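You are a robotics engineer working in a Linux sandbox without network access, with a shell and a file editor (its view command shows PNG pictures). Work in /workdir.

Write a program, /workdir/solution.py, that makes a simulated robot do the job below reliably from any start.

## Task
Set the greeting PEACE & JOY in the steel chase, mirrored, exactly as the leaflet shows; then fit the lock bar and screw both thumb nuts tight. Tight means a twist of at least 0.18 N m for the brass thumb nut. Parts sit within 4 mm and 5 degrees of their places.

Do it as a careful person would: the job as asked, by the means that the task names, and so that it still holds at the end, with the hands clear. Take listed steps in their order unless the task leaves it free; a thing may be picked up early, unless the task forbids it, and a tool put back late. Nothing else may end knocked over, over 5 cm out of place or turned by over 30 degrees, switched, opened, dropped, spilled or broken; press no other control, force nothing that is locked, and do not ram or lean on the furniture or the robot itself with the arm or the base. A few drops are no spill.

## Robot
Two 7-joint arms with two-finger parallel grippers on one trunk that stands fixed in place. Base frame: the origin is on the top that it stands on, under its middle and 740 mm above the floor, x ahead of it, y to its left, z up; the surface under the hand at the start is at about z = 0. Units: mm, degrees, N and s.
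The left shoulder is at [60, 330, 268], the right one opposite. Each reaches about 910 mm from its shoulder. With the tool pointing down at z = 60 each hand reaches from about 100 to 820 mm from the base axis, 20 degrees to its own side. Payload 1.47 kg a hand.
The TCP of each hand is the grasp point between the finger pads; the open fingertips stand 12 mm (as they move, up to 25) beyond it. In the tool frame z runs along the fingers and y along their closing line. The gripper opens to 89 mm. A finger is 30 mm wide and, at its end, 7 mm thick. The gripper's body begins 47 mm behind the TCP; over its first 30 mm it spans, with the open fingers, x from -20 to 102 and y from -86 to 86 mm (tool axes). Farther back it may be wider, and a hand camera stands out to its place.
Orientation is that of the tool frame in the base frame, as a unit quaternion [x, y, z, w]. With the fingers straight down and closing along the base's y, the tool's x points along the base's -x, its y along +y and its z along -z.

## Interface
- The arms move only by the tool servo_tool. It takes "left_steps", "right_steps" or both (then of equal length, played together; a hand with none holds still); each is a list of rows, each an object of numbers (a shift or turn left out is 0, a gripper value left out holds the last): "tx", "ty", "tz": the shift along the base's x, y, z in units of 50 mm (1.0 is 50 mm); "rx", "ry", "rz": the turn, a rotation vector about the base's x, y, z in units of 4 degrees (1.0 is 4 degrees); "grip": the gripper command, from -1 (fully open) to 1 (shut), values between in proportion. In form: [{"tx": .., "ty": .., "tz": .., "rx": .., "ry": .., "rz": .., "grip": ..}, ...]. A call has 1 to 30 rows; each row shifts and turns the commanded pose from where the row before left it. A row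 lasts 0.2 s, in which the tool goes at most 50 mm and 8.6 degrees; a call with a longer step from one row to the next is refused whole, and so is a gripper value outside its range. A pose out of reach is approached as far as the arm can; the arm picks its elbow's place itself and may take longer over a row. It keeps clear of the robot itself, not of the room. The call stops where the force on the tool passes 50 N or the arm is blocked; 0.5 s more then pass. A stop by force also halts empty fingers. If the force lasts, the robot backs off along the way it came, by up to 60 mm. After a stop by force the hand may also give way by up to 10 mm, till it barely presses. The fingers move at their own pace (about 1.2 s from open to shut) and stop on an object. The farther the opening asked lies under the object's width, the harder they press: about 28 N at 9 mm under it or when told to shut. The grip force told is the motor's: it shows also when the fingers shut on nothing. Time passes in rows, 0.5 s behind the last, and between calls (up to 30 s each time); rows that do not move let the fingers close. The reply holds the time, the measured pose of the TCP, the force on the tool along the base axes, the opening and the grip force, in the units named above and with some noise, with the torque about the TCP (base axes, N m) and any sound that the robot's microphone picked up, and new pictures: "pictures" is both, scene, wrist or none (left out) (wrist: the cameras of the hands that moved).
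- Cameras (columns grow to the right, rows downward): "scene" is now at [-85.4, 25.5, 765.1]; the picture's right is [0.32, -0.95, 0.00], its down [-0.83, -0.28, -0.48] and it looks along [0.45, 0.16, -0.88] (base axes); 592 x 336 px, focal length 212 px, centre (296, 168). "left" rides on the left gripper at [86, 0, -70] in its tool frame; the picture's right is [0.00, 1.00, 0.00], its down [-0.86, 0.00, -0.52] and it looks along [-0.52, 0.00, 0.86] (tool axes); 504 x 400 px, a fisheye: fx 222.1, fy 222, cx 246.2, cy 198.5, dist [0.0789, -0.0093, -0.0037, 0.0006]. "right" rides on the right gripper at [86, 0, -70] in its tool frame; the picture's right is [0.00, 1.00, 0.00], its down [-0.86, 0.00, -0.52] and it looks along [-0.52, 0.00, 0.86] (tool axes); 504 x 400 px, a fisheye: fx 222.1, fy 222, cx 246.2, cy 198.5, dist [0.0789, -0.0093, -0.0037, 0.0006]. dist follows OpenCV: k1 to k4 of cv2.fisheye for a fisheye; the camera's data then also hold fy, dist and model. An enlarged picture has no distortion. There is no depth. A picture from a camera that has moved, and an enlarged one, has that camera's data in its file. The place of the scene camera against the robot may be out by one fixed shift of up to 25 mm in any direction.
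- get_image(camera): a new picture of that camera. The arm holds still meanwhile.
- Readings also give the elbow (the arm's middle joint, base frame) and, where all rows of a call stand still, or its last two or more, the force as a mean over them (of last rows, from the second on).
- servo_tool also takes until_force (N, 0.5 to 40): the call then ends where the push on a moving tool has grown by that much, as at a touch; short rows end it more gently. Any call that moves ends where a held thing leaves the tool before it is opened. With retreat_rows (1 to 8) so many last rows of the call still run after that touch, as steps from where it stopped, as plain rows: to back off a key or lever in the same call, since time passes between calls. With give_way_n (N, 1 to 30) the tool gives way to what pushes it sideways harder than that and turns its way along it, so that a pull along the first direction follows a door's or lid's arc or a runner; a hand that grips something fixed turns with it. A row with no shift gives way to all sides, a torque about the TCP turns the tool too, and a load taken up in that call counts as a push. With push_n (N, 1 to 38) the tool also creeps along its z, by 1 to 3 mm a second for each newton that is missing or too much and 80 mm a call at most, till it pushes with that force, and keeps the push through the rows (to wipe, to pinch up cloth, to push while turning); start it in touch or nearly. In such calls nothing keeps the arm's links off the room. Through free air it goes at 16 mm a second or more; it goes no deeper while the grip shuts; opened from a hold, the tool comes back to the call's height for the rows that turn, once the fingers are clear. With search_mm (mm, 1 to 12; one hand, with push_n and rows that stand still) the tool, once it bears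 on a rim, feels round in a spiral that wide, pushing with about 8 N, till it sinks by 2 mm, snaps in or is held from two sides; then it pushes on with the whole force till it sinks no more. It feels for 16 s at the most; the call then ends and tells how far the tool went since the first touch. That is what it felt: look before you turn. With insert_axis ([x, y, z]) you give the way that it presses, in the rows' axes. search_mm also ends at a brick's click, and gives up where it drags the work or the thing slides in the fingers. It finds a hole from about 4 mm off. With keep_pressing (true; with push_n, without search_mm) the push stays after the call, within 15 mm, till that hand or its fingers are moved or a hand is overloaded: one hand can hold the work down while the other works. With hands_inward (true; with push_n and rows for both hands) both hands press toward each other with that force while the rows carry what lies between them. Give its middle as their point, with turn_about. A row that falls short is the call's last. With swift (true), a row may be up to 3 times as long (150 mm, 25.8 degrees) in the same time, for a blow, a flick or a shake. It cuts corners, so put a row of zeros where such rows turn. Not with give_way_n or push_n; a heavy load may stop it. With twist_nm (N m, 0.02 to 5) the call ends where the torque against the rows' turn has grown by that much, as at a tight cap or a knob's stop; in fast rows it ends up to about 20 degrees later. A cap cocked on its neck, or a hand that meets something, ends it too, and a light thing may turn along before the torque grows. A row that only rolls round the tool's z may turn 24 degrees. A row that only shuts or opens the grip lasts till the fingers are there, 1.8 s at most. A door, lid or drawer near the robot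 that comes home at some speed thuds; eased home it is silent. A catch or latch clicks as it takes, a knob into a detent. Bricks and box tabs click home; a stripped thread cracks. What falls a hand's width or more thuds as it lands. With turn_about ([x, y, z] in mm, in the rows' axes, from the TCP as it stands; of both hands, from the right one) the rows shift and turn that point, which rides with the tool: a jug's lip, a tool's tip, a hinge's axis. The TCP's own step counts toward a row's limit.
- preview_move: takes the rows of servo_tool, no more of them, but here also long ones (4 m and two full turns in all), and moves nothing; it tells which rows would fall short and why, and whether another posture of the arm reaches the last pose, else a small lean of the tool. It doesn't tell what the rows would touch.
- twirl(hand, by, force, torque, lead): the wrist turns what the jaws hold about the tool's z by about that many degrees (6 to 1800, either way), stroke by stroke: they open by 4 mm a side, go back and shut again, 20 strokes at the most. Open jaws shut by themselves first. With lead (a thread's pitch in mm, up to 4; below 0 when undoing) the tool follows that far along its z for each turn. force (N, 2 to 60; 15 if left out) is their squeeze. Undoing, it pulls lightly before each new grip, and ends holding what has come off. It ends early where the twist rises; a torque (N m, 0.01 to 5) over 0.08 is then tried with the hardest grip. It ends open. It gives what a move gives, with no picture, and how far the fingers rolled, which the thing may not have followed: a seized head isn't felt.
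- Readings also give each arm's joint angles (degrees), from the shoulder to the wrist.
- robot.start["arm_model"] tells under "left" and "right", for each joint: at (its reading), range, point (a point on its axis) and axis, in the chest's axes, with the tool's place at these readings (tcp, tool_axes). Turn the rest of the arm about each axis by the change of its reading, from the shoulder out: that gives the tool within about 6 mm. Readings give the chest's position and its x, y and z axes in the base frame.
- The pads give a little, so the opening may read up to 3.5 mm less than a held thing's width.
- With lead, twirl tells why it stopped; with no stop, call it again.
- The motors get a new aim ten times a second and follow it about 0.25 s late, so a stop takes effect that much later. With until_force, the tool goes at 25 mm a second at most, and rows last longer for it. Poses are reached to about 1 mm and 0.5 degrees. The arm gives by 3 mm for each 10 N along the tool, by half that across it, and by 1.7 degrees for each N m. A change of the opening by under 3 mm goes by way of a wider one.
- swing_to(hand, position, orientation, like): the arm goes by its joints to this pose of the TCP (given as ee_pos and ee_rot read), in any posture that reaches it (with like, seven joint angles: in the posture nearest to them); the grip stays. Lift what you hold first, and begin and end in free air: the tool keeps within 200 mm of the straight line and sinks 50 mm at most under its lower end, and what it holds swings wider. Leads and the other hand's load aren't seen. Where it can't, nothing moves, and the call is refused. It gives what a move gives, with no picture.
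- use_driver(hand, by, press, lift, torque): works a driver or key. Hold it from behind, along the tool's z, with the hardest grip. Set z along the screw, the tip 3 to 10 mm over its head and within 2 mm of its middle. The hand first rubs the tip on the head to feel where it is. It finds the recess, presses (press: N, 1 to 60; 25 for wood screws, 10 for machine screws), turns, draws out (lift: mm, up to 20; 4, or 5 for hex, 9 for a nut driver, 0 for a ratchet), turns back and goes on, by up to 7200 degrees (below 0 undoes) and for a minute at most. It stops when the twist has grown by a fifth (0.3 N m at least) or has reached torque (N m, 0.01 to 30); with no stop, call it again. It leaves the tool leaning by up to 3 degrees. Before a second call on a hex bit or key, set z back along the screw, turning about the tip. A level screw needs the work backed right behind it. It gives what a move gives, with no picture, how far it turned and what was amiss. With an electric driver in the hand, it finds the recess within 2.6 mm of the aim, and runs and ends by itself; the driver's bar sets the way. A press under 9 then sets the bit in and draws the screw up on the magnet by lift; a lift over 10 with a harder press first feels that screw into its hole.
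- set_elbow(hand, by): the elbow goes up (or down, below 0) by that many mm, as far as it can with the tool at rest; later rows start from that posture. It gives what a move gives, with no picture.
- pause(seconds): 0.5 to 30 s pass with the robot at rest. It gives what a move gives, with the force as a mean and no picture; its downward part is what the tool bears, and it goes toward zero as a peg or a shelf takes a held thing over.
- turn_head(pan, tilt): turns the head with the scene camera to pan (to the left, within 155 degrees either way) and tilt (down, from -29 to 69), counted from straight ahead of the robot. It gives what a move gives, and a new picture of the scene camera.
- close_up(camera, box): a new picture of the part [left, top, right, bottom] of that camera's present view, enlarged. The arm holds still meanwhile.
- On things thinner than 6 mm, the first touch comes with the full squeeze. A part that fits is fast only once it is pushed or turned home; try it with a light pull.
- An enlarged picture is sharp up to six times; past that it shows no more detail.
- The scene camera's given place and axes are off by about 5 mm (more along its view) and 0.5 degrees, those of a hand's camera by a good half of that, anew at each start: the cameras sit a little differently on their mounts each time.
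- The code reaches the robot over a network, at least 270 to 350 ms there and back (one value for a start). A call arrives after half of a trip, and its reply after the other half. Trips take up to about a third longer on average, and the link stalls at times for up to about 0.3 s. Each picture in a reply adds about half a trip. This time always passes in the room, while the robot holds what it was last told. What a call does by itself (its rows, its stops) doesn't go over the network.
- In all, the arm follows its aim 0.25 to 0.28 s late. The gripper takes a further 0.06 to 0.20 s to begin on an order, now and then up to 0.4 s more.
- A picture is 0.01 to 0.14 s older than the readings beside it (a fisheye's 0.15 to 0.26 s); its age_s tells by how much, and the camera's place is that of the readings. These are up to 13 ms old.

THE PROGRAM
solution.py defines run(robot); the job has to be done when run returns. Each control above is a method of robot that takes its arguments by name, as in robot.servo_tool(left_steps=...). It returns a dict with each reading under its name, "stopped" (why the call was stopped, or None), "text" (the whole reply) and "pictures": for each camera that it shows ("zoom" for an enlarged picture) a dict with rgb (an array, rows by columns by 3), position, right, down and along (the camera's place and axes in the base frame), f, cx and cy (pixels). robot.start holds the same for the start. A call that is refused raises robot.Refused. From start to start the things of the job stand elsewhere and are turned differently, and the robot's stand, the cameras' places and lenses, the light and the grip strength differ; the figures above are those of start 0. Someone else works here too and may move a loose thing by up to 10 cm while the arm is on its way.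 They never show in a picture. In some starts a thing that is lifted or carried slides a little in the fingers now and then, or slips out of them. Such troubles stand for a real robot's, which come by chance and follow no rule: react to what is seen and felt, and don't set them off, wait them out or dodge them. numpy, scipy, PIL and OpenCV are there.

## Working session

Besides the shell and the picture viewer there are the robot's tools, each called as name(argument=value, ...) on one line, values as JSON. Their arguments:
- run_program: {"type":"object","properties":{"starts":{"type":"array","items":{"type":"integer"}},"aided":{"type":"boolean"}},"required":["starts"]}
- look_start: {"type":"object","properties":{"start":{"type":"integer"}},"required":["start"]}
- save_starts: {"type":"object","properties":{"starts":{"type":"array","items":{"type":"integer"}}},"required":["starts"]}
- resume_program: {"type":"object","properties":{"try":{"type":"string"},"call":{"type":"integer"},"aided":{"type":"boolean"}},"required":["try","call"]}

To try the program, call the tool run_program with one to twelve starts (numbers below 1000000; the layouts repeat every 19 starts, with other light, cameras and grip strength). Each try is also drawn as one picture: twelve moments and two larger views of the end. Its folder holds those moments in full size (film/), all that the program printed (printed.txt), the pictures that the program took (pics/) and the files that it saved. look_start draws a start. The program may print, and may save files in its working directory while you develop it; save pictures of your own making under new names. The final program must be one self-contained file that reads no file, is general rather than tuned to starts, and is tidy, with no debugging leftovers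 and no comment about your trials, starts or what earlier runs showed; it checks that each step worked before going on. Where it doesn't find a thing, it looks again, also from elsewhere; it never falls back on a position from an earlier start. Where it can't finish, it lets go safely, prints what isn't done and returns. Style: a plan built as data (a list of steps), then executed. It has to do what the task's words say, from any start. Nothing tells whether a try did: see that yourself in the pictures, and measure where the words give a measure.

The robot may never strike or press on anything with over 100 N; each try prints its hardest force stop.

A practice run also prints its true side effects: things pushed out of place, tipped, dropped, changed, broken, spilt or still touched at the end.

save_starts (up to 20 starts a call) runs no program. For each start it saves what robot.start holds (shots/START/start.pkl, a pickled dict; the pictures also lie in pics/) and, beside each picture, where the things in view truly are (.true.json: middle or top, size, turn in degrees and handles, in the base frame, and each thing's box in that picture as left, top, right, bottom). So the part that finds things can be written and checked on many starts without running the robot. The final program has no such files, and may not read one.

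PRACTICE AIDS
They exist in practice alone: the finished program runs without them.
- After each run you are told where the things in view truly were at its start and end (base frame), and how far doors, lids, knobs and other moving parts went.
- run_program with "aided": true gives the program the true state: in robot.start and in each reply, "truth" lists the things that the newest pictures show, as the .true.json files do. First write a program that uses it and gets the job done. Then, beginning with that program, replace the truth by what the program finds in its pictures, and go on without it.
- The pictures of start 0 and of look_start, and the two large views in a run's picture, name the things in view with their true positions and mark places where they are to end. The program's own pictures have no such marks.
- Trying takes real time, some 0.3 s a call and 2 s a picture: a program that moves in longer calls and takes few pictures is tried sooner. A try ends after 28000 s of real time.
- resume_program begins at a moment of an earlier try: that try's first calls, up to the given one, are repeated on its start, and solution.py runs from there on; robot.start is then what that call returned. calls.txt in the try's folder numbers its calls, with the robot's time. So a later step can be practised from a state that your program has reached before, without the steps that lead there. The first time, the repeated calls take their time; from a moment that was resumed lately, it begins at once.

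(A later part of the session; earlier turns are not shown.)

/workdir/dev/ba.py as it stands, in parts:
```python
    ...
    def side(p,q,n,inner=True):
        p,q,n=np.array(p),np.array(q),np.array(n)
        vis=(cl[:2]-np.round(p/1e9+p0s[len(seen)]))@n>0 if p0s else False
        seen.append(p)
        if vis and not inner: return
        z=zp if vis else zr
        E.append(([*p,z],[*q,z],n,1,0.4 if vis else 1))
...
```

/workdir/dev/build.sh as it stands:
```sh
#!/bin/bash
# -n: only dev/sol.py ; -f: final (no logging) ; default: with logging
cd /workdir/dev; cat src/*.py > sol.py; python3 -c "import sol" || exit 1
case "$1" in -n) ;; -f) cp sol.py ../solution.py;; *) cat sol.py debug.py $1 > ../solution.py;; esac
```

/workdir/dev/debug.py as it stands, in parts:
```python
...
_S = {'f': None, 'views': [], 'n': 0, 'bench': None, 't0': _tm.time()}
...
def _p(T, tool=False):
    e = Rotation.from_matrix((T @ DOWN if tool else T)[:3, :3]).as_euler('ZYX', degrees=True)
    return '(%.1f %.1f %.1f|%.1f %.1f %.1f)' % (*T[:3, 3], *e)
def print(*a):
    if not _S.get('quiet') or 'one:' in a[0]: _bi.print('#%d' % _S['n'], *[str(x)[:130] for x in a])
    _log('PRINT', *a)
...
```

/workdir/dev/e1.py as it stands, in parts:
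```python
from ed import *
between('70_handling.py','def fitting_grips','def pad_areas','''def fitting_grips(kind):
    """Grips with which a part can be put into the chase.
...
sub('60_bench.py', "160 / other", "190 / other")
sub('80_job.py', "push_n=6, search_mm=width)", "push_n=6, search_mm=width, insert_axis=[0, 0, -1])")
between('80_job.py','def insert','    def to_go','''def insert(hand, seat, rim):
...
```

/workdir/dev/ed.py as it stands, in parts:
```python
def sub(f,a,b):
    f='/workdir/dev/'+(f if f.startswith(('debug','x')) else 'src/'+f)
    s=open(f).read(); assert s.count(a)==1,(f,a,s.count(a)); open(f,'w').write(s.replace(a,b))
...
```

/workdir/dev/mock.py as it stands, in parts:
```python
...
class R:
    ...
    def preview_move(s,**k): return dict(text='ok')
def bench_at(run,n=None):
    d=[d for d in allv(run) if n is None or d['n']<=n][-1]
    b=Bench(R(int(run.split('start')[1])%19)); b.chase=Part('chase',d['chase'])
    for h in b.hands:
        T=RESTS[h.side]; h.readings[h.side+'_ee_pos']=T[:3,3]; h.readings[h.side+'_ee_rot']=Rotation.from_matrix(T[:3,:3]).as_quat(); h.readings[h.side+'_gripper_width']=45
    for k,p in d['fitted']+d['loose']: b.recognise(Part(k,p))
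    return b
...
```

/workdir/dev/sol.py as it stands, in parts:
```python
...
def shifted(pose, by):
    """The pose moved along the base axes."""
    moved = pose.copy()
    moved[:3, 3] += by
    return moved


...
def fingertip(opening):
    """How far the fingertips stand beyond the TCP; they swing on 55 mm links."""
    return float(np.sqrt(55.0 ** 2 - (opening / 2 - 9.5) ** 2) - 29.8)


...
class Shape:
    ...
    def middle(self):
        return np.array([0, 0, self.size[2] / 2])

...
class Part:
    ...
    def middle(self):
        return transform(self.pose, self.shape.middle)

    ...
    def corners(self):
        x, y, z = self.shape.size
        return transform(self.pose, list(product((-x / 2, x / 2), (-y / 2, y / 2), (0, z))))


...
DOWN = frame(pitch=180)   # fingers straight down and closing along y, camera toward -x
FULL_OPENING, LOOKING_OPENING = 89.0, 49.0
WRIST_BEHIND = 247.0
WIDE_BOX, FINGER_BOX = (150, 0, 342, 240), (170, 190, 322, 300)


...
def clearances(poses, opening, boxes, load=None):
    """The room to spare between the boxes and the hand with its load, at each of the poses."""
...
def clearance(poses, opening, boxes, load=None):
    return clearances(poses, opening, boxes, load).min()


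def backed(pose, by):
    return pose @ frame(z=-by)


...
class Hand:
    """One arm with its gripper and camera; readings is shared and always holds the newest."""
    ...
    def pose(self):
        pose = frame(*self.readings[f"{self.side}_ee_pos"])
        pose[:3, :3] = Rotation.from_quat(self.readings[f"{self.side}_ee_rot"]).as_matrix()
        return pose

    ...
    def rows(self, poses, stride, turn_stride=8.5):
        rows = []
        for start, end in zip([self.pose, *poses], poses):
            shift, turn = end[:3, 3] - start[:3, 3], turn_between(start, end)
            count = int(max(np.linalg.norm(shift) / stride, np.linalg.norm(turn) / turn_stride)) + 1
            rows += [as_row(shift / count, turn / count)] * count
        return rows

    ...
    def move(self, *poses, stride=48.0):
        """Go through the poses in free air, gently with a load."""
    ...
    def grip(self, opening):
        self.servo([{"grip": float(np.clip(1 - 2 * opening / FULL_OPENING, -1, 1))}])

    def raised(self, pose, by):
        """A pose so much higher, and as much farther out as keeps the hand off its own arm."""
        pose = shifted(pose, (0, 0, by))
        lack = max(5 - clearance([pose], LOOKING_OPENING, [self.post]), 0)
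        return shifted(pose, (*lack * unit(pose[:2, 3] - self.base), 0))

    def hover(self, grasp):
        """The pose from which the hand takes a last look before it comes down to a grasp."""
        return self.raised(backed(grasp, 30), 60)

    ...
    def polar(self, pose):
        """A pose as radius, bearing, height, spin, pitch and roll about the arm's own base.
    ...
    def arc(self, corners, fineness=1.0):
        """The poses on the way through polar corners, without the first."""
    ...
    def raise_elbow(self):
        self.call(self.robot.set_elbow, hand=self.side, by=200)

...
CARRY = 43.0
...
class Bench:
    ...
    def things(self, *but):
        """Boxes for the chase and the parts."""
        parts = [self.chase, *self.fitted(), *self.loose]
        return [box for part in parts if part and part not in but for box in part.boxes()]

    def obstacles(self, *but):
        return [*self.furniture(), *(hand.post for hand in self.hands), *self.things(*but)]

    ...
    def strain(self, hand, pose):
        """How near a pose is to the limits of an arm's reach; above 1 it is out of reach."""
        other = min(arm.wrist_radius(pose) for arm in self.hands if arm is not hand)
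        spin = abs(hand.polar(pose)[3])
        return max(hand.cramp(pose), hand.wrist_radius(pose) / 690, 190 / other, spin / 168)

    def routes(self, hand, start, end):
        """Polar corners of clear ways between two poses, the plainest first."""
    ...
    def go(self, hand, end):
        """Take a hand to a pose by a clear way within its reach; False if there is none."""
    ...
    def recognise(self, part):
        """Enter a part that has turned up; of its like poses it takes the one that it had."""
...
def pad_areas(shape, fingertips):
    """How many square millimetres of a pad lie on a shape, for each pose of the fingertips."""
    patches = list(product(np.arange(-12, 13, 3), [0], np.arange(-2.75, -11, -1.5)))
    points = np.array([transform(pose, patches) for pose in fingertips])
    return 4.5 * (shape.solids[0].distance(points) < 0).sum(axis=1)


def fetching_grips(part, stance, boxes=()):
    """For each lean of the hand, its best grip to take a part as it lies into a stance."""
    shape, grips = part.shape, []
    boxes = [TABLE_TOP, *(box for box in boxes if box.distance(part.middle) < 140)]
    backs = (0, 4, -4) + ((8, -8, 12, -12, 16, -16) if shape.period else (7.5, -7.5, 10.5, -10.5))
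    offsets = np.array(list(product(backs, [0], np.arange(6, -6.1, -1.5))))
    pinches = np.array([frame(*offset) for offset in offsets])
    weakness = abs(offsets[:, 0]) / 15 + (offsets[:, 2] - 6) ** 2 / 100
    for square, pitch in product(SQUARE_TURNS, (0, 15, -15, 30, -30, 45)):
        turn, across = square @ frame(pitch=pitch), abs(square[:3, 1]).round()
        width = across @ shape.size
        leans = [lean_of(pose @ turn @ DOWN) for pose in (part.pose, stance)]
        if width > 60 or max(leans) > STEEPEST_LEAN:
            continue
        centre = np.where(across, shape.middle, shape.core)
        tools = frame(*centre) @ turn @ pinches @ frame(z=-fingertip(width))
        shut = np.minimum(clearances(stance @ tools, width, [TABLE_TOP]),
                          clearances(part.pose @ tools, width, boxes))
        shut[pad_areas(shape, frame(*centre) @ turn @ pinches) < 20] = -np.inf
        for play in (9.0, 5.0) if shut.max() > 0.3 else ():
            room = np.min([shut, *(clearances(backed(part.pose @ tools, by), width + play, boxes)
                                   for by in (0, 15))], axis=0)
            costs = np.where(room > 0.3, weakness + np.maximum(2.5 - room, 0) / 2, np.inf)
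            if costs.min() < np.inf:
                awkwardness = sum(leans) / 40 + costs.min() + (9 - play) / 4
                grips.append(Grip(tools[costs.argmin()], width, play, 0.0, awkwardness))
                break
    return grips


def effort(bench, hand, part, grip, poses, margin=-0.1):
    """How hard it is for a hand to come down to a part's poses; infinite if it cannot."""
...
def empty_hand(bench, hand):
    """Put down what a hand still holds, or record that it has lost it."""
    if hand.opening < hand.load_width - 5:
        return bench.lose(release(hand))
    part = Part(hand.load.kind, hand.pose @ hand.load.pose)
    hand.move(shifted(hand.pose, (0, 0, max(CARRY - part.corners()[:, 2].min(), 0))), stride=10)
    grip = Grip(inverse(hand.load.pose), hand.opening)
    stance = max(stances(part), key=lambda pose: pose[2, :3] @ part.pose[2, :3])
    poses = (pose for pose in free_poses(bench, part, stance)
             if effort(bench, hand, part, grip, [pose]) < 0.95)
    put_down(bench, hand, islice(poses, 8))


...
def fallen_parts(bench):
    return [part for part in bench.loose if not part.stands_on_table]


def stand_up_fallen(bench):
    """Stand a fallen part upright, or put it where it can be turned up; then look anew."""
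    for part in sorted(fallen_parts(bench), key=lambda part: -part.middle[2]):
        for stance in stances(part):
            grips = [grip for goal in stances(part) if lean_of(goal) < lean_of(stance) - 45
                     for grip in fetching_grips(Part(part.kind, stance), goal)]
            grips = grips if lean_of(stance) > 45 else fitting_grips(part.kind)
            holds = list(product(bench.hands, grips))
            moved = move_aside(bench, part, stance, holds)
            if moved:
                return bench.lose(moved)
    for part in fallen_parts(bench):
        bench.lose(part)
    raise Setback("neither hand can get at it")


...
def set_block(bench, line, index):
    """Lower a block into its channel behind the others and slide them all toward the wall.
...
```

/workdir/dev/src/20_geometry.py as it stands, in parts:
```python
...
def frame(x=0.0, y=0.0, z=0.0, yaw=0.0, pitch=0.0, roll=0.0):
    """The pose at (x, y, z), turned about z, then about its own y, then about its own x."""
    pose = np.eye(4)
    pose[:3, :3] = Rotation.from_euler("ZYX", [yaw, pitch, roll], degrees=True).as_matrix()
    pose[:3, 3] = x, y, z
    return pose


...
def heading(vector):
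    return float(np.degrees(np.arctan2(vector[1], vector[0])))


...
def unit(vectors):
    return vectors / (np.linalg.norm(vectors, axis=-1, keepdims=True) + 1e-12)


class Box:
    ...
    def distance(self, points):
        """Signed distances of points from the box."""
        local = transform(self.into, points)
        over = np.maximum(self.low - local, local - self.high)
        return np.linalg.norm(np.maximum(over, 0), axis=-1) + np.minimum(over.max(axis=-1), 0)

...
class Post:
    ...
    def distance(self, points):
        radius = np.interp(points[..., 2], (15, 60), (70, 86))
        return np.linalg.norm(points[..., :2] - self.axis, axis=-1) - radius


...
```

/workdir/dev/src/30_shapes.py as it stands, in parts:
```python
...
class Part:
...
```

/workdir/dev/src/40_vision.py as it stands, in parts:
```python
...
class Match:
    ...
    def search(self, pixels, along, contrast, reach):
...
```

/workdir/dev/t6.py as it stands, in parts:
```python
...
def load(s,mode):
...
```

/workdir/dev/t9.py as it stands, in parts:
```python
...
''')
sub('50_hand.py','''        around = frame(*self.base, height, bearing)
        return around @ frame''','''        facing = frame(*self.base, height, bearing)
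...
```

```bash
cd /workdir && for r in runs/020_start19 runs/020_start36; do echo $r; awk '/== set Y/{f=1} /== set O/{f=0} f' $r/out.txt | cut -c1-330 | head -32; done
```

```text
runs/020_start19
== set Y as block 3 of line 2 cpu 24
#387 t542 R go.move [6] (373.0 81.7 161.3|-123.1 -0.1 -0.1)  w 44.6 F [0.8, -0.2, -0.9] J3 -22 EY -222  
#388 t544 R go.move [6] (377.2 -122.9 216.3|-143.9 -0.3 0.1)  w 44.6 F [-0.6, 0.4, -0.2] J3 -29 EY -386  
#389 t546 R go.move [6] (300.3 -270.8 271.0|-165.2 0.1 0.1)  w 44.6 F [0.2, -0.5, 0.4] J3 -22 EY -489  
#390 t548 R go.raise_elbow [200] (300.3 -270.3 271.1|-165.1 0.1 0.1)  w 44.6 F [-0.5, 0.1, 0.1] J3 -11 EY -432  right hand out of reach, approached as far as the arm can: row 1
#391   preview {'left_steps': 5} left hand would fall short: row 5 (row 5: the arm would meet the robot's body; short by 39.0 mm and 0.0 degrees; another posture of the arm reaches the last pose)
#395 t552 L go.move [7] (407.5 487.0 104.5|-155.0 0.1 -0.3)  w 44.7 F [0.0, 0.2, -0.3] J3 -7 EY 342  
#396 t554 L go.move [7] (404.1 489.2 103.5|-103.6 19.2 0.2)  w 44.7 F [0.4, 0.3, 0.6] J3 9 EY 321  
#397 t556 L go.move [7] (405.0 487.0 103.5|-52.7 38.1 -0.2)  w 44.7 F [0.0, -0.6, -0.5] J3 20 EY 354  
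#398 t559 L go.move [7] (406.4 488.1 103.1|-1.4 57.4 -0.0)  w 44.7 F [0.4, -0.2, -1.2] J3 11 EY 412  
#399 t562 L go.move [7] (190.9 389.2 103.3|6.4 60.2 -0.1)  w 44.7 F [0.4, 0.3, -0.6] J3 -11 EY 346  
#400 t564 L reach_for.grip [1] (190.1 389.2 102.8|6.4 60.2 -0.1)  w 37.8 F [0.1, 0.5, -1.1] J3 -11 EY 346  
   v401 sees ['Y'] (145.1 383.9 0.0|-84.0 0.0 0.0) d (-0.1 -0.5 0.0|-0.1 0.0 0.0) a 0.97 
#402 t566 L reach_for.move [3] (181.3 388.5 41.9|6.1 60.1 0.2)  w 37.8 F [0.2, -1.1, 0.2] J3 -11 EY 345  
#403 t567 L settle.move [1] (181.7 387.4 40.5|6.1 60.0 0.2)  w 37.8 F [0.8, 0.8, 0.4] J3 -11 EY 345  
#404 t569 L reach_for.feel [6, 3.0] (162.7 385.7 30.7|6.1 60.0 0.2)  w 37.8 F [-0.4, 0.1, 0.3] J3 -11 EY 345  
   v405 sees ['Y'] (144.9 383.8 0.0|-83.9 0.0 0.0) d (0.1 -0.2 0.0|0.0 0.0 0.0) a 0.95 
#406 t571 L pick.grip [1] (162.6 385.8 30.7|5.2 59.8 -0.8)  w 28.6 F [-0.2, -0.3, 1.7] J3 -11 EY 348  
#407 t573 L pick.move [3] (171.8 391.0 74.7|5.2 59.7 -0.9) load (-140.2 -153.9 44.0|18.6 -0.0 0.1) w 28.6 F [-0.2, 0.8, -0.5] J3 -12 EY 345  
#409 t576 L go.move [10] (352.8 462.1 72.1|5.1 59.9 -1.0) load (-248.7 7.3 41.4|18.6 -0.1 -0.1) w 28.6 F [0.2, -0.9, -0.1] J3 -13 EY 362  
#410 t577 L put_down.move [3] (352.7 463.3 51.6|5.2 59.8 -0.8) load (-250.0 7.0 20.9|18.6 0.0 0.0) w 28.6 F [-0.1, -0.3, -0.9] J3 -13 EY 362  
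#411 t580 L put_down.feel [7, 3.0] (353.3 463.7 34.8|5.2 59.8 -0.8) load (-250.5 7.4 4.1|18.6 0.0 0.0) w 28.6 F [0.9, 0.4, 0.8] J3 -13 EY 364  
#412 t582 L put_down.feel [6, 3.0] (352.2 463.4 30.8|5.9 59.8 -0.3) load (-250.0 6.4 0.1|18.8 0.3 0.0) w 28.6 F [-0.3, -0.3, 1.3] J3 -13 EY 363 STOP stopped in row 6 (left hand): touch 
#413 t584 L release.grip [1] (352.2 463.4 30.8|6.1 59.8 -0.2)  w 37.4 F [0.4, -0.7, -0.3] J3 -13 EY 365  
#415 t585 L draw_back.move [3] (377.3 465.8 80.8|6.1 59.7 -0.2)  w 37.4 F [0.5, -0.1, 0.6] J3 -14 EY 362  
   v416 sees ['Y'] (334.6 461.6 0.0|-83.7 0.0 0.0) d (-0.2 0.0 0.0|0.3 0.0 0.0) a 0.94 
#420 t589 L go.move [7] (357.1 462.1 103.9|-38.8 30.0 0.1)  w 37.4 F [-0.4, -1.0, 0.3] J3 -11 EY 340  
#421 t592 L go.move [7] (335.1 458.6 124.1|-83.8 -0.4 0.1)  w 37.4 F [-0.2, 0.4, 0.0] J3 -30 EY 365  
#422 t593 L reach_for.grip [1] (335.2 458.4 124.0|-83.8 -0.4 0.1)  w 44.8 F [-0.7, -0.1, 0.4] J3 -30 EY 365  
   v423 sees ['Y'] (334.8 461.2 0.0|-83.6 0.0 0.0) d (0.5 0.2 0.0|0.1 0.0 0.0) a 0.95 
#424 t596 L reach_for.move [3] (335.8 458.4 60.6|-83.4 0.3 -0.3)  w 44.8 F [-0.3, -0.4, -0.4] J3 -33 EY 359  
#425 t597 L settle.move [1] (335.6 457.6 60.7|-83.8 -0.0 0.3)  w 44.8 F [-0.1, -0.6, -0.6] J3 -33 EY 357  
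runs/020_start36
== set Y as block 3 of line 2 cpu 19
#350 t477 R go.move [7] (380.9 77.5 171.0|-113.2 -0.3 -0.2)  w 44.7 F [-0.3, -0.3, 0.1] J3 1 EY -238  
#351 t479 R go.move [6] (382.3 -124.7 215.9|-139.6 -0.2 0.4)  w 44.7 F [-0.4, -0.2, 0.2] J3 -10 EY -359  
#352 t481 R go.move [6] (299.6 -267.4 273.0|-164.7 0.1 -0.2)  w 44.7 F [-0.6, -1.1, 0.3] J3 -11 EY -429  
#356 t484 L go.move [8] (133.1 431.8 117.2|-97.4 -29.9 0.1)  w 44.6 F [0.1, -0.5, -0.1] J3 -29 EY 244  
#357 t486 L go.raise_elbow [200] (133.3 431.9 117.2|-97.7 -29.9 0.0)  w 44.6 F [0.2, 0.0, -0.2] J3 -7 EY 211  left hand out of reach, approached as far as the arm can: row 1
#358 t487 L reach_for.grip [1] (133.3 432.0 117.3|-97.7 -29.9 0.0)  w 44.6 F [0.3, -0.6, 0.6] J3 -7 EY 211  
   v359 sees ['Y'] (129.2 399.9 0.0|-97.4 0.0 0.0) d (-0.1 -0.2 0.0|0.1 0.0 0.0) a 0.95 
#360 t489 L reach_for.move [3] (133.8 430.2 54.9|-97.1 -30.1 -0.0)  w 44.6 F [-0.4, -0.1, 0.0] J3 -9 EY 273  
#361 t490 L settle.move [1] (132.9 428.9 52.5|-97.6 -30.1 0.0)  w 44.6 F [-0.5, 0.5, 0.3] J3 -9 EY 272  
#362 t492 L reach_for.feel [6, 3.0] (132.7 416.8 32.2|-97.7 -30.1 -0.1)  w 44.6 F [-0.1, 0.4, 0.0] J3 -9 EY 286  
   v363 sees ['Y'] (129.6 399.5 0.0|-96.9 0.0 0.0) d (0.4 0.4 0.0|0.5 0.0 0.0) a 0.68 
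#364 t494 L pick.grip [1] (132.7 417.0 32.3|-97.3 -30.0 0.0)  w 35.8 F [0.2, 0.5, 0.3] J3 -9 EY 287  
#365 t496 L pick.move [4] (141.3 428.0 75.6|-97.2 -29.8 -0.0) load (-170.8 -131.5 43.2|-13.2 0.2 -0.0) w 35.8 F [0.0, -0.6, -0.4] J3 -6 EY 246  
#367 t498 L go.move [8] (187.0 517.0 75.6|-38.0 -30.0 -0.2) load (-258.0 -59.3 43.3|45.9 -0.0 -0.2) w 35.8 F [-0.3, -1.1, -1.6] J3 -12 EY 278  
#368 t500 L put_down.move [3] (186.1 516.0 51.8|-38.0 -29.9 0.6) load (-257.6 -59.9 19.5|46.4 0.0 0.5) w 35.8 F [0.4, 0.1, -0.5] J3 -14 EY 304  
#369 t502 L put_down.feel [6, 3.0] (187.0 518.6 37.1|-38.1 -30.1 -0.3) load (-259.5 -59.1 4.8|45.8 -0.1 -0.3) w 35.8 F [-1.0, -0.7, 0.2] J3 -14 EY 330  
#370 t504 L put_down.feel [7, 3.0] (185.8 515.1 32.4|-38.1 -30.1 -0.3) load (-256.2 -60.7 0.1|45.8 -0.1 -0.3) w 35.8 F [0.3, 0.5, 0.8] J3 -14 EY 331  
#371 t505 L release.grip [1] (186.0 515.7 32.4|-37.6 -30.1 -0.3)  w 44.8 F [0.8, 0.5, -0.5] J3 -14 EY 331  
#373 t507 L draw_back.move [3] (173.9 525.6 93.2|-37.9 -29.9 0.1)  w 44.8 F [-0.2, 0.2, -0.2] J3 -14 EY 265  
   v374 sees ['Y'] (199.9 504.2 0.0|-37.6 0.0 0.0) d (-0.0 1.2 0.0|-0.1 0.0 0.0) a 0.94 
#378 t511 L go.move [8] (203.1 502.3 126.0|-94.0 -21.5 0.0)  w 44.8 F [-0.3, 0.0, -0.3] J3 -4 EY 268  
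#379 t513 L go.move [8] (202.6 500.9 124.9|-155.6 -11.3 0.0)  w 44.8 F [0.0, -0.5, 0.3] J3 -3 EY 249  
#380 t516 L go.move [8] (203.0 502.3 125.3|142.4 0.2 -0.2)  w 44.8 F [-0.3, -0.3, -0.3] J3 -20 EY 241  
#381 t517 L go.raise_elbow [200] (202.9 502.2 125.1|142.4 0.2 -0.1)  w 44.8 F [-0.3, -0.2, 0.2] J3 -11 EY 218  left hand out of reach, approached as far as the arm can: row 1
#382 t518 L reach_for.grip [1] (203.0 502.3 125.3|142.4 0.2 -0.1)  w 44.8 F [-0.1, -0.3, -0.2] J3 -11 EY 218  
   v383 sees ['Y'] (199.6 505.1 0.0|-37.7 0.0 0.0) d (-0.8 0.5 0.0|-0.1 0.0 0.0) a 0.98 
#384 t520 L reach_for.move [3] (201.5 503.0 61.8|142.4 0.2 -0.1)  w 44.8 F [-0.6, 0.4, 0.1] J3 -14 EY 259  
#385 t521 L settle.move [1] (202.8 503.2 59.1|142.1 -0.4 0.0)  w 44.8 F [-0.2, 0.6, 0.5] J3 -13 EY 266  
#386 t523 L reach_for.feel [6, 3.0] (202.7 503.0 35.3|142.2 0.1 0.3)  w 44.8 F [0.1, 0.4, -0.1] J3 -14 EY 289  
   v387 sees ['Y'] (199.8 504.8 0.0|-37.7 0.0 0.0) d (0.3 -0.2 0.0|-0.0 0.0 0.0) a 0.97 
#388 t526 L pick.grip [1] (202.5 502.8 35.5|142.2 0.1 0.2)  w 36.3 F [-0.3, -0.1, 0.2] J3 -14 EY 291  
```

```bash
cd /workdir/dev && cat > x8.py <<'EOF'
import re
def _run(robot):
    run,n='020_start19',386
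    robot.start = dict(_pk.load(open('/workdir/shots/0/start.pkl','rb')), **{k:v for k,v in robot.start.items() if k!='pictures'})
    bench=Bench(robot); _S['bench']=bench
    d=[d for d in _pk.load(open(f'/workdir/runs/{run}/views.pkl','rb')) if d['n']<=n][-1]
    bench.chase=Part('chase',d['chase'])
    for k,p in d['fitted']+d['loose']: bench.recognise(Part(k,p))
    left=bench.hands[1]
    _bi.print(_p(left.pose,True),left.opening,left.readings['left_joint angles'],bench.span)
    def test(hand,g):
        way=next(bench.routes(hand,hand.pose,hand.hover(g)),None)
        if not way: return 'noway'
        poses=[*hand.arc(way,.2),backed(g,26),g,hand.raised(g,CARRY)]
        t=robot.preview_move(**{hand.side+'_steps':hand.rows(poses,np.inf,np.inf)})['text']
        if 'fall short' not in t: return 'ok'
        return 'of %d '%len(poses)+t[t.index('fall short')+10:].split('\n')[0][:130]
    part=[p for p in bench.loose if p.kind=='Y'][0]
    for at in ((145.1,384.4,-84),(144.5,383.5,-84),(145,384,-83),(145,384,-85)):
        part.pose=frame(at[0],at[1],0,at[2]); _bi.print(at)
        for g in fetching_grips(part,frame(),bench.obstacles(part)):
            T=part.pose@g.pose
            for h in bench.hands:
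                if bench.strain(h,T)<1.15: _bi.print(' ',h.side[0],_p(T,True),'w%d+%d'%(g.width,g.play),'s%.2f e%.2f spin %.0f'%(bench.strain(h,T),effort(bench,h,part,g,[part.pose],g.margin),h.polar(T)[3]),test(h,T))
EOF
./build.sh x8.py
```

```text
(no output)
```

resume_program(try="030_start114", call=342, aided=true)

```text
start 114: the program ran to its end; ended at 481 s after 28 calls; force stops 0; side effects: none; picture: runs/031_start114/film.png
truly, at the start (base frame, mm): steel type chase middle [274.0, 219.0, 16.0], turned -103.0 degrees; red star type middle [145.0, -51.0, 12.0], turned -89.0 degrees; letter e type middle [201.0, 441.0, 12.0], turned -64.0 degrees; letter c type middle [443.0, 72.0, 12.0], turned -87.0 degrees; letter a type middle [345.0, 487.0, 12.0], turned -87.0 degrees; letter e type middle [266.0, -79.0, 12.0], turned -91.0 degrees; letter p type middle [279.0, 410.0, 12.0], turned -136.0 degrees; red star type middle [539.0, 364.0, 12.0], turned -92.0 degrees; grey spacer middle [364.0, 399.0, 10.0], turned -91.0 degrees; green tree type middle [358.0, -60.0, 12.0], turned -52.0 degrees; letter y type middle [145.0, 384.0, 12.0], turned -84.0 degrees; letter o type middle [172.0, 24.0, 12.0], turned -65.0 degrees; letter j type middle [267.0, 462.0, 12.0], turned -82.0 degrees; ampersand type middle [282.0, 41.0, 12.0], turned -96.0 degrees; grey spacer middle [339.0, 19.0, 10.0], turned -76.0 degrees; alloy lock bar middle [423.0, 318.0, 6.0], turned 7.0 degrees
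truly, at the end (base frame, mm): steel type chase middle [274.0, 219.0, 16.0], turned -103.0 degrees; red star type middle [286.0, 144.0, 20.0], turned -103.0 degrees; letter e type middle [297.0, 195.0, 20.0], turned -102.0 degrees; letter c type middle [310.0, 251.0, 20.0], turned -102.0 degrees; letter a type middle [303.0, 222.0, 20.0], turned -102.0 degrees; letter e type middle [315.0, 275.0, 20.0], turned -103.0 degrees; letter p type middle [292.0, 172.0, 20.0], turned -102.0 degrees; red star type middle [321.0, 301.0, 20.0], turned -103.0 degrees; grey spacer middle [364.0, 399.0, 10.0], turned -91.0 degrees; green tree type middle [260.0, 290.0, 20.0], turned -102.0 degrees; letter y type middle [145.0, 384.0, 12.0], turned -84.0 degrees; letter o type middle [172.0, 24.0, 12.0], turned -65.0 degrees; letter j type middle [267.0, 462.0, 12.0], turned -82.0 degrees; ampersand type middle [282.0, 41.0, 12.0], turned -96.0 degrees; grey spacer middle [266.0, 316.0, 18.0], turned -103.0 degrees; alloy lock bar middle [423.0, 318.0, 6.0], turned 7.0 degrees
, 5, 6, 7, 8 (row 4: the arm is stretched; short by 17.0 mm and 1.0 degrees; no clear posture reaches the last pose from he
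  l (158.3 385.6 40.4|-173.0 -45.0 0.0) w29+9 s0.73 e1.03 spin -23 of 5 : row 4 (row 4: the arm would meet the robot's body; short by 8.0 mm and 0.0 degrees; another posture of the arm reaches the last 
  l (161.2 386.0 28.7|7.0 60.0 -0.0) w29+9 s0.94 e0.94 spin 158 of 9 : row 8 (row 8: the arm would meet the robot's body; short by 5.0 mm and 0.0 degrees; another posture of the arm reaches the last 
  r (167.1 386.7 31.4|-173.0 -15.0 0.0) w29+9 s1.08 einf spin -74 of 8 : row 5, 6, 7, 8 (row 5: the arm is stretched; short by 62.0 mm and 1.0 degrees; no clear posture reaches the last pose from here;
  l (167.1 386.7 31.4|-173.0 -15.0 0.0) w29+9 s1.12 einf spin -21 ok
  r (153.2 385.0 32.3|-173.0 -30.0 0.0) w29+9 s1.10 einf spin -76 of 8 : row 5, 6, 7, 8 (row 5: the arm is stretched; short by 116.0 mm and 4.0 degrees; no clear posture reaches the last pose from here
  l (153.2 385.0 32.3|-173.0 -30.0 0.0) w29+9 s0.90 e0.91 spin -24 of 5 : row 5 (row 5: the arm would meet the robot's body; short by 40.0 mm and 0.0 degrees; another posture of the arm reaches the last
(145, 384, -85)
  r (158.4 385.2 40.4|-175.0 -45.0 0.0) w29+5 s1.13 einf spin -77 of 8 : row 4, 5, 6, 7, 8 (row 4: the arm is stretched; short by 9.0 mm and 1.0 degrees; no clear posture reaches the last pose from her
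  l (158.4 385.2 40.4|-175.0 -45.0 0.0) w29+5 s0.73 e1.07 spin -24 of 5 : row 4 (row 4: the arm would meet the robot's body; short by 9.0 mm and 0.0 degrees; another posture of the arm reaches the last 
  l (161.3 385.4 28.7|5.0 60.0 -0.0) w29+9 s0.93 e0.95 spin 156 of 9 : row 8 (row 8: the arm would meet the robot's body; short by 5.0 mm and 0.0 degrees; another posture of the arm reaches the last 
  r (167.2 385.9 31.4|-175.0 -15.0 0.0) w29+9 s1.07 einf spin -76 of 8 : row 5, 6, 7, 8 (row 5: the arm is stretched; short by 57.0 mm and 1.0 degrees; no clear posture reaches the last pose from here;
  l (167.2 385.9 31.4|-175.0 -15.0 0.0) w29+9 s1.13 einf spin -23 ok
  r (153.2 384.7 32.3|-175.0 -30.0 0.0) w29+9 s1.10 einf spin -78 of 8 : row 5, 6, 7, 8 (row 5: the arm is stretched; short by 106.0 mm and 3.0 degrees; no clear posture reaches the last pose from here
  l (153.2 384.7 32.3|-175.0 -30.0 0.0) w29+9 s0.91 e0.99 spin -25 of 5 : row 5 (row 5: the arm would meet the robot's body; short by 45.0 mm and 0.0 degrees; another posture of the arm reaches the last
```

```bash
cd /workdir && cp dev/final_v3.py solution.py; grep -v '^  r' runs/031_start114/printed.txt | cut -c1-200; head -c 1500 runs/017_start17/printed.txt; echo; head -c 1500 runs/018_start0/printed.txt
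```

```text
(300.8 492.8 230.6|-145.1 -0.1 -0.3) 44.7 [-19.3, -37.2, -12.3, 148.3, -8.3, 68.6, 8.9] (-130.0, 625.0)
(145.1, 384.4, -84)
  l (158.4 385.8 40.4|-174.0 -45.0 -0.0) w29+9 s0.73 e1.05 spin -24 of 5 : row 4 (row 4: the arm would meet the robot's body; short by 8.0 mm and 0.0 degrees; another posture of the arm reaches the la
  l (161.3 386.1 28.7|6.0 60.0 0.0) w29+9 s0.93 e0.93 spin 157 of 9 : row 8 (row 8: the arm would meet the robot's body; short by 6.0 mm and 0.0 degrees; another posture of the arm reaches the last 
  l (167.3 386.7 31.4|-174.0 -15.0 0.0) w29+9 s1.12 einf spin -22 ok
  l (153.3 385.3 32.3|-174.0 -30.0 0.0) w29+9 s0.90 e0.93 spin -25 of 5 : row 5 (row 5: the arm would meet the robot's body; short by 42.0 mm and 0.0 degrees; another posture of the arm reaches the la
(144.5, 383.5, -84)
  l (157.8 384.9 40.4|-174.0 -45.0 -0.0) w29+5 s0.73 e1.10 spin -23 of 5 : row 4 (row 4: the arm would meet the robot's body; short by 9.0 mm and 0.0 degrees; another posture of the arm reaches the la
  l (160.7 385.2 28.7|6.0 60.0 0.0) w29+9 s0.94 e0.98 spin 157 of 9 : row 8 (row 8: the arm would meet the robot's body; short by 5.0 mm and 0.0 degrees; another posture of the arm reaches the last 
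  l (166.7 385.8 31.4|-174.0 -15.0 0.0) w29+9 s1.13 einf spin -22 ok
  l (152.7 384.4 32.3|-174.0 -30.0 0.0) w29+9 s0.91 e1.02 spin -24 of 5 : row 4 (row 4: the arm would meet the robot's body; short by 19.0 mm and 0.0 degrees; another posture of the arm reaches the la
(145, 384, -83)
  l (158.3 385.6 40.4|-173.0 -45.0 0.0) w29+9 s0.73 e1.03 spin -23 of 5 : row 4 (row 4: the arm would meet the robot's body; short by 8.0 mm and 0.0 degrees; another posture of the arm reaches the las
  l (161.2 386.0 28.7|7.0 60.0 -0.0) w29+9 s0.94 e0.94 spin 158 of 9 : row 8 (row 8: the arm would meet the robot's body; short by 5.0 mm and 0.0 degrees; another posture of the arm reaches the last 
  l (167.1 386.7 31.4|-173.0 -15.0 0.0) w29+9 s1.12 einf spin -21 ok
  l (153.2 385.0 32.3|-173.0 -30.0 0.0) w29+9 s0.90 e0.91 spin -24 of 5 : row 5 (row 5: the arm would meet the robot's body; short by 40.0 mm and 0.0 degrees; another posture of the arm reaches the la
(145, 384, -85)
  l (158.4 385.2 40.4|-175.0 -45.0 0.0) w29+5 s0.73 e1.07 spin -24 of 5 : row 4 (row 4: the arm would meet the robot's body; short by 9.0 mm and 0.0 degrees; another posture of the arm reaches the las
  l (161.3 385.4 28.7|5.0 60.0 -0.0) w29+9 s0.93 e0.95 spin 156 of 9 : row 8 (row 8: the arm would meet the robot's body; short by 5.0 mm and 0.0 degrees; another posture of the arm reaches the last 
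  l (167.2 385.9 31.4|-175.0 -15.0 0.0) w29+9 s1.13 einf spin -23 ok
  l (153.2 384.7 32.3|-175.0 -30.0 0.0) w29+9 s0.91 e0.99 spin -25 of 5 : row 5 (row 5: the arm would meet the robot's body; short by 45.0 mm and 0.0 degrees; another posture of the arm reaches the la
opening 45 lean 45 z 8
-40 ['ok', '22', '40', '63', '73', '77', '75', '78', '79', '75', '66', '42', '24']
0 ['18', '33', '56', '73', '80', '81', '78', '81', '79', '73', '58', '32', '18']
30 ['23', '39', '63', '74', '78', '78', '78', '79', '76', '66', '44', '25', 'ok']
60 ['22', '45', '63', '71', '73', '77', '75', '77', 'shou85', '55', '42', '29', 'ok']
90 ['15', '39', '55', '63', '69', '70', '70', '68', 'shou86', '62', '58', '48', '22']
opening 89 lean 45 z 8
0 ['31', '59', '74', '81', '81', '77', '78', '79', '81', '81', '74', '60', '30']
90 ['41', '56', '63', '64', '69', '70', '70', '68', 'shou86', '62', '64', '59', '48']
opening 45 lean -45 z 8
0 ['18', '33', '59', '75', '82', '83', '79', '83', '82', '75', '59', '33', '18']
90 ['15', '39', '57', '64', '65', '62', '65', '64', '62', '62', '58', '47', '22']
opening 45 lean 45 z 60
0 ['ok', '37', '70', '87', '93', '95', '91', '95', '94', '88', '71', '37', '8']
90 ['10', '51', '69', '77', '78', '75', '78', 'shou81*', 'shou89*', '76', '71', '59', '32']

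117 of 130 (np.float64(-158.9717088513827), 625.0) (81 486|-47 r158) (77 422|-134 r94) (131 271|-87 r92) (73 450|-101 r121) (153 326|56 r93) (75 488|-48 r159) (87 465|-135 r138) (90 313|-111 r34) (161 334|151 r101) (74 364|-71 r37) (109 323|-60 r49) (114 427|-117 r112) (61 -19|-91 r349)
```

```bash
cd /workdir/dev && cat > x8.py <<'EOF'
import re
def setup(robot,run='020_start19',n=386):
    robot.start = dict(_pk.load(open('/workdir/shots/0/start.pkl','rb')), **{k:v for k,v in robot.start.items() if k!='pictures'})
    bench=Bench(robot); _S['bench']=bench
    d=[d for d in _pk.load(open(f'/workdir/runs/{run}/views.pkl','rb')) if d['n']<=n][-1]
    bench.chase=Part('chase',d['chase'])
    for k,p in d['fitted']+d['loose']: bench.recognise(Part(k,p))
    return bench
def _run(robot):
    bench=setup(robot); left=bench.hands[1]
    def test(hand,g):
        way=next(bench.routes(hand,hand.pose,hand.hover(g)),None)
        if not way: return 'noway'
        poses=[*hand.arc(way,.2),backed(g,26),g,hand.raised(g,CARRY)]
        t=robot.preview_move(**{hand.side+'_steps':hand.rows(poses,np.inf,np.inf)})['text']
        if 'fall short' not in t: return 'ok'
        m=re.search(r'fall short: row ([\d, ]+) \(row (\d+): (.*?); short by ([\d.]+)',t)
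        return '%s%d:%s'%(m[3].split()[-1][:1],int(m[2])-len(poses),m[4][:-2]) if m else '?'
    part=[p for p in bench.loose if p.kind=='Y'][0]
    part.pose=frame(145,384,0,-84)
    Ts=[part.pose@g.pose for g in fetching_grips(part,frame(),bench.obstacles(part))]
    Ts=[T for T in Ts if bench.strain(left,T)<1.25]
    _bi.print(*[_p(T,True)+'s%.2f'%bench.strain(left,T) for T in Ts])
    for o in (45,38,34,20):
        left.grip(o); _bi.print(o,[test(left,T) for T in Ts],[round(clearance([T],o,[left.post]),1) for T in Ts])
    left.grip(45)
    for T in Ts[:4]:
        if bench.go(left,left.hover(T)):
            a=test(left,T); j=left.readings['left_joint angles']; left.raise_elbow(); b=test(left,T); left.grip(38); c=test(left,T); left.grip(45)
            _bi.print(a,b,c,j,left.readings['left_joint angles'][2])
EOF
./build.sh x8.py
```

```text
(no output)
```

resume_program(try="030_start114", call=342, aided=true)

```text
start 114: the program ran to its end; ended at 532 s after 62 calls; force stops 0; side effects: none; picture: runs/032_start114/film.png
truly, at the start (base frame, mm): steel type chase middle [274.0, 219.0, 16.0], turned -103.0 degrees; red star type middle [145.0, -51.0, 12.0], turned -89.0 degrees; letter e type middle [201.0, 441.0, 12.0], turned -64.0 degrees; letter c type middle [443.0, 72.0, 12.0], turned -87.0 degrees; letter a type middle [345.0, 487.0, 12.0], turned -87.0 degrees; letter e type middle [266.0, -79.0, 12.0], turned -91.0 degrees; letter p type middle [279.0, 410.0, 12.0], turned -136.0 degrees; red star type middle [539.0, 364.0, 12.0], turned -92.0 degrees; grey spacer middle [364.0, 399.0, 10.0], turned -91.0 degrees; green tree type middle [358.0, -60.0, 12.0], turned -52.0 degrees; letter y type middle [145.0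, 384.0, 12.0], turned -84.0 degrees; letter o type middle [172.0, 24.0, 12.0], turned -65.0 degrees; letter j type middle [267.0, 462.0, 12.0], turned -82.0 degrees; ampersand type middle [282.0, 41.0, 12.0], turned -96.0 degrees; grey spacer middle [339.0, 19.0, 10.0], turned -76.0 degrees; alloy lock bar middle [423.0, 318.0, 6.0], turned 7.0 degrees
truly, at the end (base frame, mm): steel type chase middle [274.0, 219.0, 16.0], turned -103.0 degrees; red star type middle [286.0, 144.0, 20.0], turned -103.0 degrees; letter e type middle [297.0, 195.0, 20.0], turned -102.0 degrees; letter c type middle [310.0, 251.0, 20.0], turned -102.0 degrees; letter a type middle [303.0, 222.0, 20.0], turned -102.0 degrees; letter e type middle [315.0, 275.0, 20.0], turned -103.0 degrees; letter p type middle [292.0, 172.0, 20.0], turned -102.0 degrees; red star type middle [321.0, 301.0, 20.0], turned -103.0 degrees; grey spacer middle [364.0, 399.0, 10.0], turned -91.0 degrees; green tree type middle [260.0, 290.0, 20.0], turned -102.0 degrees; letter y type middle [145.0, 384.0, 12.0], turned -84.0 degrees; letter o type middle [172.0, 24.0, 12.0], turned -65.0 degrees; letter j type middle [267.0, 462.0, 12.0], turned -82.0 degrees; ampersand type middle [282.0, 41.0, 12.0], turned -96.0 degrees; grey spacer middle [266.0, 316.0, 18.0], turned -103.0 degrees; alloy lock bar middle [423.0, 318.0, 6.0], turned 7.0 degrees
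(158.3 385.4 40.4|-174.0 -45.0 -0.0)s0.73 (161.2 385.7 28.7|6.0 60.0 0.0)s0.94 (167.2 386.3 31.4|-174.0 -15.0 0.0)s1.13 (153.2 384.9 32.3|-174.0 -30.0 0.0)s0.91
45 ['b-1:9', 'b-1:6', 'ok', 'b0:44'] [np.float64(0.1), np.float64(3.9), np.float64(4.6), np.float64(2.9)]
38 ['b-1:8', 'b-1:5', 'ok', 'b0:38'] [np.float64(0.6), np.float64(4.2), np.float64(4.6), np.float64(3.5)]
34 ['b-1:8', 'b-1:5', 'ok', 'ok'] [np.float64(1.0), np.float64(4.5), np.float64(4.6), np.float64(4.0)]
20 ['b-1:3', 'ok', 'ok', 'ok'] [np.float64(2.9), np.float64(6.2), np.float64(4.6), np.float64(5.7)]
b-1:9 b-1:9 b-1:7 [-7.6, -15.8, -7.2, 156.4, -7.5, 84.2, -3.8] -7.3
b0:42 b0:42 b0:42 [-2.5, 5.2, -10.9, 146.0, -5.8, 88.9, 175.6] -10.7
ok ok ok [-8.5, -60.2, -13.2, 175.4, -13.6, 79.6, -3.0] -1.9
b-1:18 b0:43 b0:39 [-17.4, -37.0, 0.7, 167.8, -5.3, 78.7, -8.5] 0.7
```

```bash
cd /workdir/dev && cat ed.py && python3 - <<'EOF'
from ed import sub
sub('70_handling.py','''def fetching_grips(part, stance, boxes=()):
    """For each lean of the hand, its best grip to take a part as it lies into a stance."""
    shape, grips = part.shape, []
    boxes =''','''def fetching_grips(part, stance, boxes):
    """For each lean of the hand, its best grip to take a part as it lies into a stance.

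    The room kept free round the arms' feet is known only roughly, so they get a wide berth.
    """
    shape, grips = part.shape, []
    posts = [box for box in boxes if isinstance(box, Post)]
    boxes =''')
sub('70_handling.py','''            costs = np.where(room > 0.3, weakness + np.maximum(2.5 - room, 0) / 2, np.inf)
''','''            berth = clearances(part.pose @ tools, width + play, posts)
            tightness = np.maximum(2.5 - room, 0) / 2 + np.maximum(POST_BERTH - berth, 0) / 4
            costs = np.where(room > 0.3, weakness + tightness, np.inf)
''')
sub('70_handling.py','''    hand.move(shifted(hand.pose, (0, 0, max(CARRY - part.corners()[:, 2].min(), 0))), stride=10)
''','''    hand.move(hand.raised(hand.pose, max(CARRY - part.corners()[:, 2].min(), 0)), stride=10)
''')
sub('50_hand.py','''WRIST_BEHIND = 247.0
''','''WRIST_BEHIND = 247.0
POST_BERTH = 9.0
''')
sub('50_hand.py','''lack = max(5 - clearance(''','''lack = max(POST_BERTH - clearance(''')
sub('80_job.py','''    for part in sorted(fallen_parts(bench), key=lambda part: -part.middle[2]):
''','''    posts = [hand.post for hand in bench.hands]
    for part in sorted(fallen_parts(bench), key=lambda part: -part.middle[2]):
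''')
sub('80_job.py','''fetching_grips(Part(part.kind, stance), goal)]''','''fetching_grips(Part(part.kind, stance), goal, posts)]''')
EOF
./build.sh -n && cat > t13.py <<'EOF'
from mock import *
import sol
for run,n,at in (('020_start19',386,(145,384,-84)),('020_start36',349,(129,400,-98))):
    b=bench_at(run,n); left=b.hands[1]
    part=[p for p in b.loose if p.kind=='Y'][0]; part.pose=frame(at[0],at[1],0,at[2]); print(at)
    for g in fetching_grips(part,frame(),b.obstacles(part)):
        T=part.pose@g.pose
        for h in b.hands:
            if b.strain(h,T)<(1.15 if h is left else 1.02):
                e=Rotation.from_matrix((T@DOWN)[:3,:3]).as_euler('ZYX',degrees=True)
                print(' ',h.side,T[:3,3].round(1),e.round(),'w',g.width,g.play,'s%.2f e%.2f a%.2f'%(b.strain(h,T),effort(b,h,part,g,[part.pose],g.margin),g.awkwardness),'post %.1f'%clearance([T],45,[left.post]),'pad',pad_areas(part.shape,[g.pose@frame(z=fingertip(g.width))]),(h.raised(T,CARRY)-T)[:3,3].round())
EOF
python3 t13.py
```

```text
def sub(f,a,b):
    f='/workdir/dev/'+(f if f.startswith(('debug','x')) else 'src/'+f)
    s=open(f).read(); assert s.count(a)==1,(f,a,s.count(a)); open(f,'w').write(s.replace(a,b))
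def between(f,a,b,new):
    p='/workdir/dev/src/'+f; s=open(p).read(); i=s.index(a); j=s.index(b,i) if b else len(s)
    open(p,'w').write(s[:i]+new+s[j:])
(145, 384, -84)
  left [158.3 385.4  40.4] [-174.  -45.   -0.] w 29.0 9.0 s0.73 e1.07 a7.55 post 0.1 pad [27.] [16.  9. 43.]
  left [168.4 386.5  28.2] [ 6. 60.  0.] w 29.0 9.0 s0.94 e0.94 a4.66 post 11.2 pad [130.5] [ 8.  4. 43.]
  left [167.2 386.3  31.4] [-174.  -15.    0.] w 29.0 9.0 s1.13 einf a3.47 post 4.6 pad [121.5] [ 4.  2. 43.]
  left [158.2 385.4  32.9] [-174.  -30.    0.] w 29.0 9.0 s0.89 e0.89 a2.28 post 7.5 pad [175.5] [14.  8. 43.]
(129, 400, -98)
  left [153.6 396.5  29. ] [-8. 60.  0.] w 29.0 5.0 s0.81 e1.07 a8.15 post -1.9 pad [117.] [18. 13. 43.]
  left [132.4 424.2  28.7] [82. 60. -0.] w 36.0 9.0 s0.90 einf a5.78 post 4.7 pad [94.5] [ 9. 12. 43.]
  left [132.1 422.   32.4] [-98. -30.   0.] w 36.0 9.0 s0.88 e0.88 a3.62 post 8.4 pad [67.5] [ 9. 11. 43.]
```

```bash
cd /workdir/dev && python3 - <<'EOF'
s=open('x8.py').read()
head=s[:s.index('def _run')]
open('x8.py','w').write(head+'''
class _Got(Exception): pass
def _run(robot):
    global pick, POST_BERTH, fetching_grips
    _S['cap']=4000
    bench=setup(robot); left=bench.hands[1]
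    part=[p for p in bench.loose if p.kind=='Y'][0]
    real=pick; home=part.pose.copy()
    def fake(*a): raise _Got()
    pick=fake
    def test(at):
        part.pose=frame(at[0],at[1],0,at[2])
        try: set_block(bench,1,2)
        except _Got: return True
        except Setback: return False
    rng=np.random.default_rng(1)
    sets=[[np.array(c)+rng.uniform(-1.5,1.5,3) for _ in range(20)] for c in ((145,384,-84),(129,400,-98))]
    rnd=[]
    while len(rnd)<60:
        r,b=rng.uniform(92,125),np.radians(rng.uniform(-70,80)); at=np.r_[60+r*np.cos(b),330+r*np.sin(b),rng.uniform(-140,-40)]
        if min(x.distance(np.r_[at[:2],5]) for x in bench.things(part))>35: rnd.append(at)
    for POST_BERTH in (0.0,9.0):
        Hand.raised=_raised_old if not POST_BERTH else _raised_new
        res=[[test(a) for a in s] for s in (*sets,rnd)]
        _bi.print(POST_BERTH,[sum(r) for r in res],' '.join('r%.0f b%.0f y%.0f;'%(np.hypot(a[0]-60,a[1]-330),heading(a[:2]-(60,330)),a[2]) for a,ok in zip(rnd,res[2]) if not ok))
    pick=real; part.pose=home
_raised_new=Hand.raised
def _raised_old(self,pose,by):
    pose = shifted(pose, (0, 0, by))
    lack = max(5 - clearance([pose], LOOKING_OPENING, [self.post]), 0)
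    return shifted(pose, (*lack * unit(pose[:2, 3] - self.base), 0))
''')
EOF
./build.sh x8.py
```

```text
(no output)
```

resume_program(try="030_start114", call=342, aided=true)

```text
start 114: the program ran to its end; ended at 840 s after 363 calls; force stops 0; side effects: none; picture: runs/033_start114/film.png
truly, at the start (base frame, mm): steel type chase middle [274.0, 219.0, 16.0], turned -103.0 degrees; red star type middle [145.0, -51.0, 12.0], turned -89.0 degrees; letter e type middle [201.0, 441.0, 12.0], turned -64.0 degrees; letter c type middle [443.0, 72.0, 12.0], turned -87.0 degrees; letter a type middle [345.0, 487.0, 12.0], turned -87.0 degrees; letter e type middle [266.0, -79.0, 12.0], turned -91.0 degrees; letter p type middle [279.0, 410.0, 12.0], turned -136.0 degrees; red star type middle [539.0, 364.0, 12.0], turned -92.0 degrees; grey spacer middle [364.0, 399.0, 10.0], turned -91.0 degrees; green tree type middle [358.0, -60.0, 12.0], turned -52.0 degrees; letter y type middle [145.0, 384.0, 12.0], turned -84.0 degrees; letter o type middle [172.0, 24.0, 12.0], turned -65.0 degrees; letter j type middle [267.0, 462.0, 12.0], turned -82.0 degrees; ampersand type middle [282.0, 41.0, 12.0], turned -96.0 degrees; grey spacer middle [339.0, 19.0, 10.0], turned -76.0 degrees; alloy lock bar middle [423.0, 318.0, 6.0], turned 7.0 degrees
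truly, at the end (base frame, mm): steel type chase middle [274.0, 219.0, 16.0], turned -103.0 degrees; red star type middle [286.0, 144.0, 20.0], turned -103.0 degrees; letter e type middle [297.0, 195.0, 20.0], turned -102.0 degrees; letter c type middle [310.0, 251.0, 20.0], turned -102.0 degrees; letter a type middle [303.0, 222.0, 20.0], turned -102.0 degrees; letter e type middle [315.0, 275.0, 20.0], turned -103.0 degrees; letter p type middle [292.0, 172.0, 20.0], turned -102.0 degrees; red star type middle [321.0, 301.0, 20.0], turned -103.0 degrees; grey spacer middle [364.0, 399.0, 10.0], turned -91.0 degrees; green tree type middle [260.0, 290.0, 20.0], turned -102.0 degrees; letter y type middle [145.0, 384.0, 12.0], turned -84.0 degrees; letter o type middle [172.0, 24.0, 12.0], turned -65.0 degrees; letter j type middle [267.0, 462.0, 12.0], turned -82.0 degrees; ampersand type middle [282.0, 41.0, 12.0], turned -96.0 degrees; grey spacer middle [266.0, 316.0, 18.0], turned -103.0 degrees; alloy lock bar middle [423.0, 318.0, 6.0], turned 7.0 degrees
0.0 [2, 0, 48] r102 b-23 y-82; r109 b48 y-110; r102 b-11 y-46; r108 b76 y-111; r96 b-37 y-84; r94 b74 y-86; r97 b7 y-126; r120 b71 y-138; r96 b-16 y-131; r99 b-8 y-94; r96 b-0 y-131; r113 b72 y-105;
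9.0 [20, 0, 53] r108 b76 y-111; r96 b-37 y-84; r101 b47 y-115; r94 b74 y-86; r120 b71 y-138; r96 b-0 y-131; r113 b72 y-105;
```

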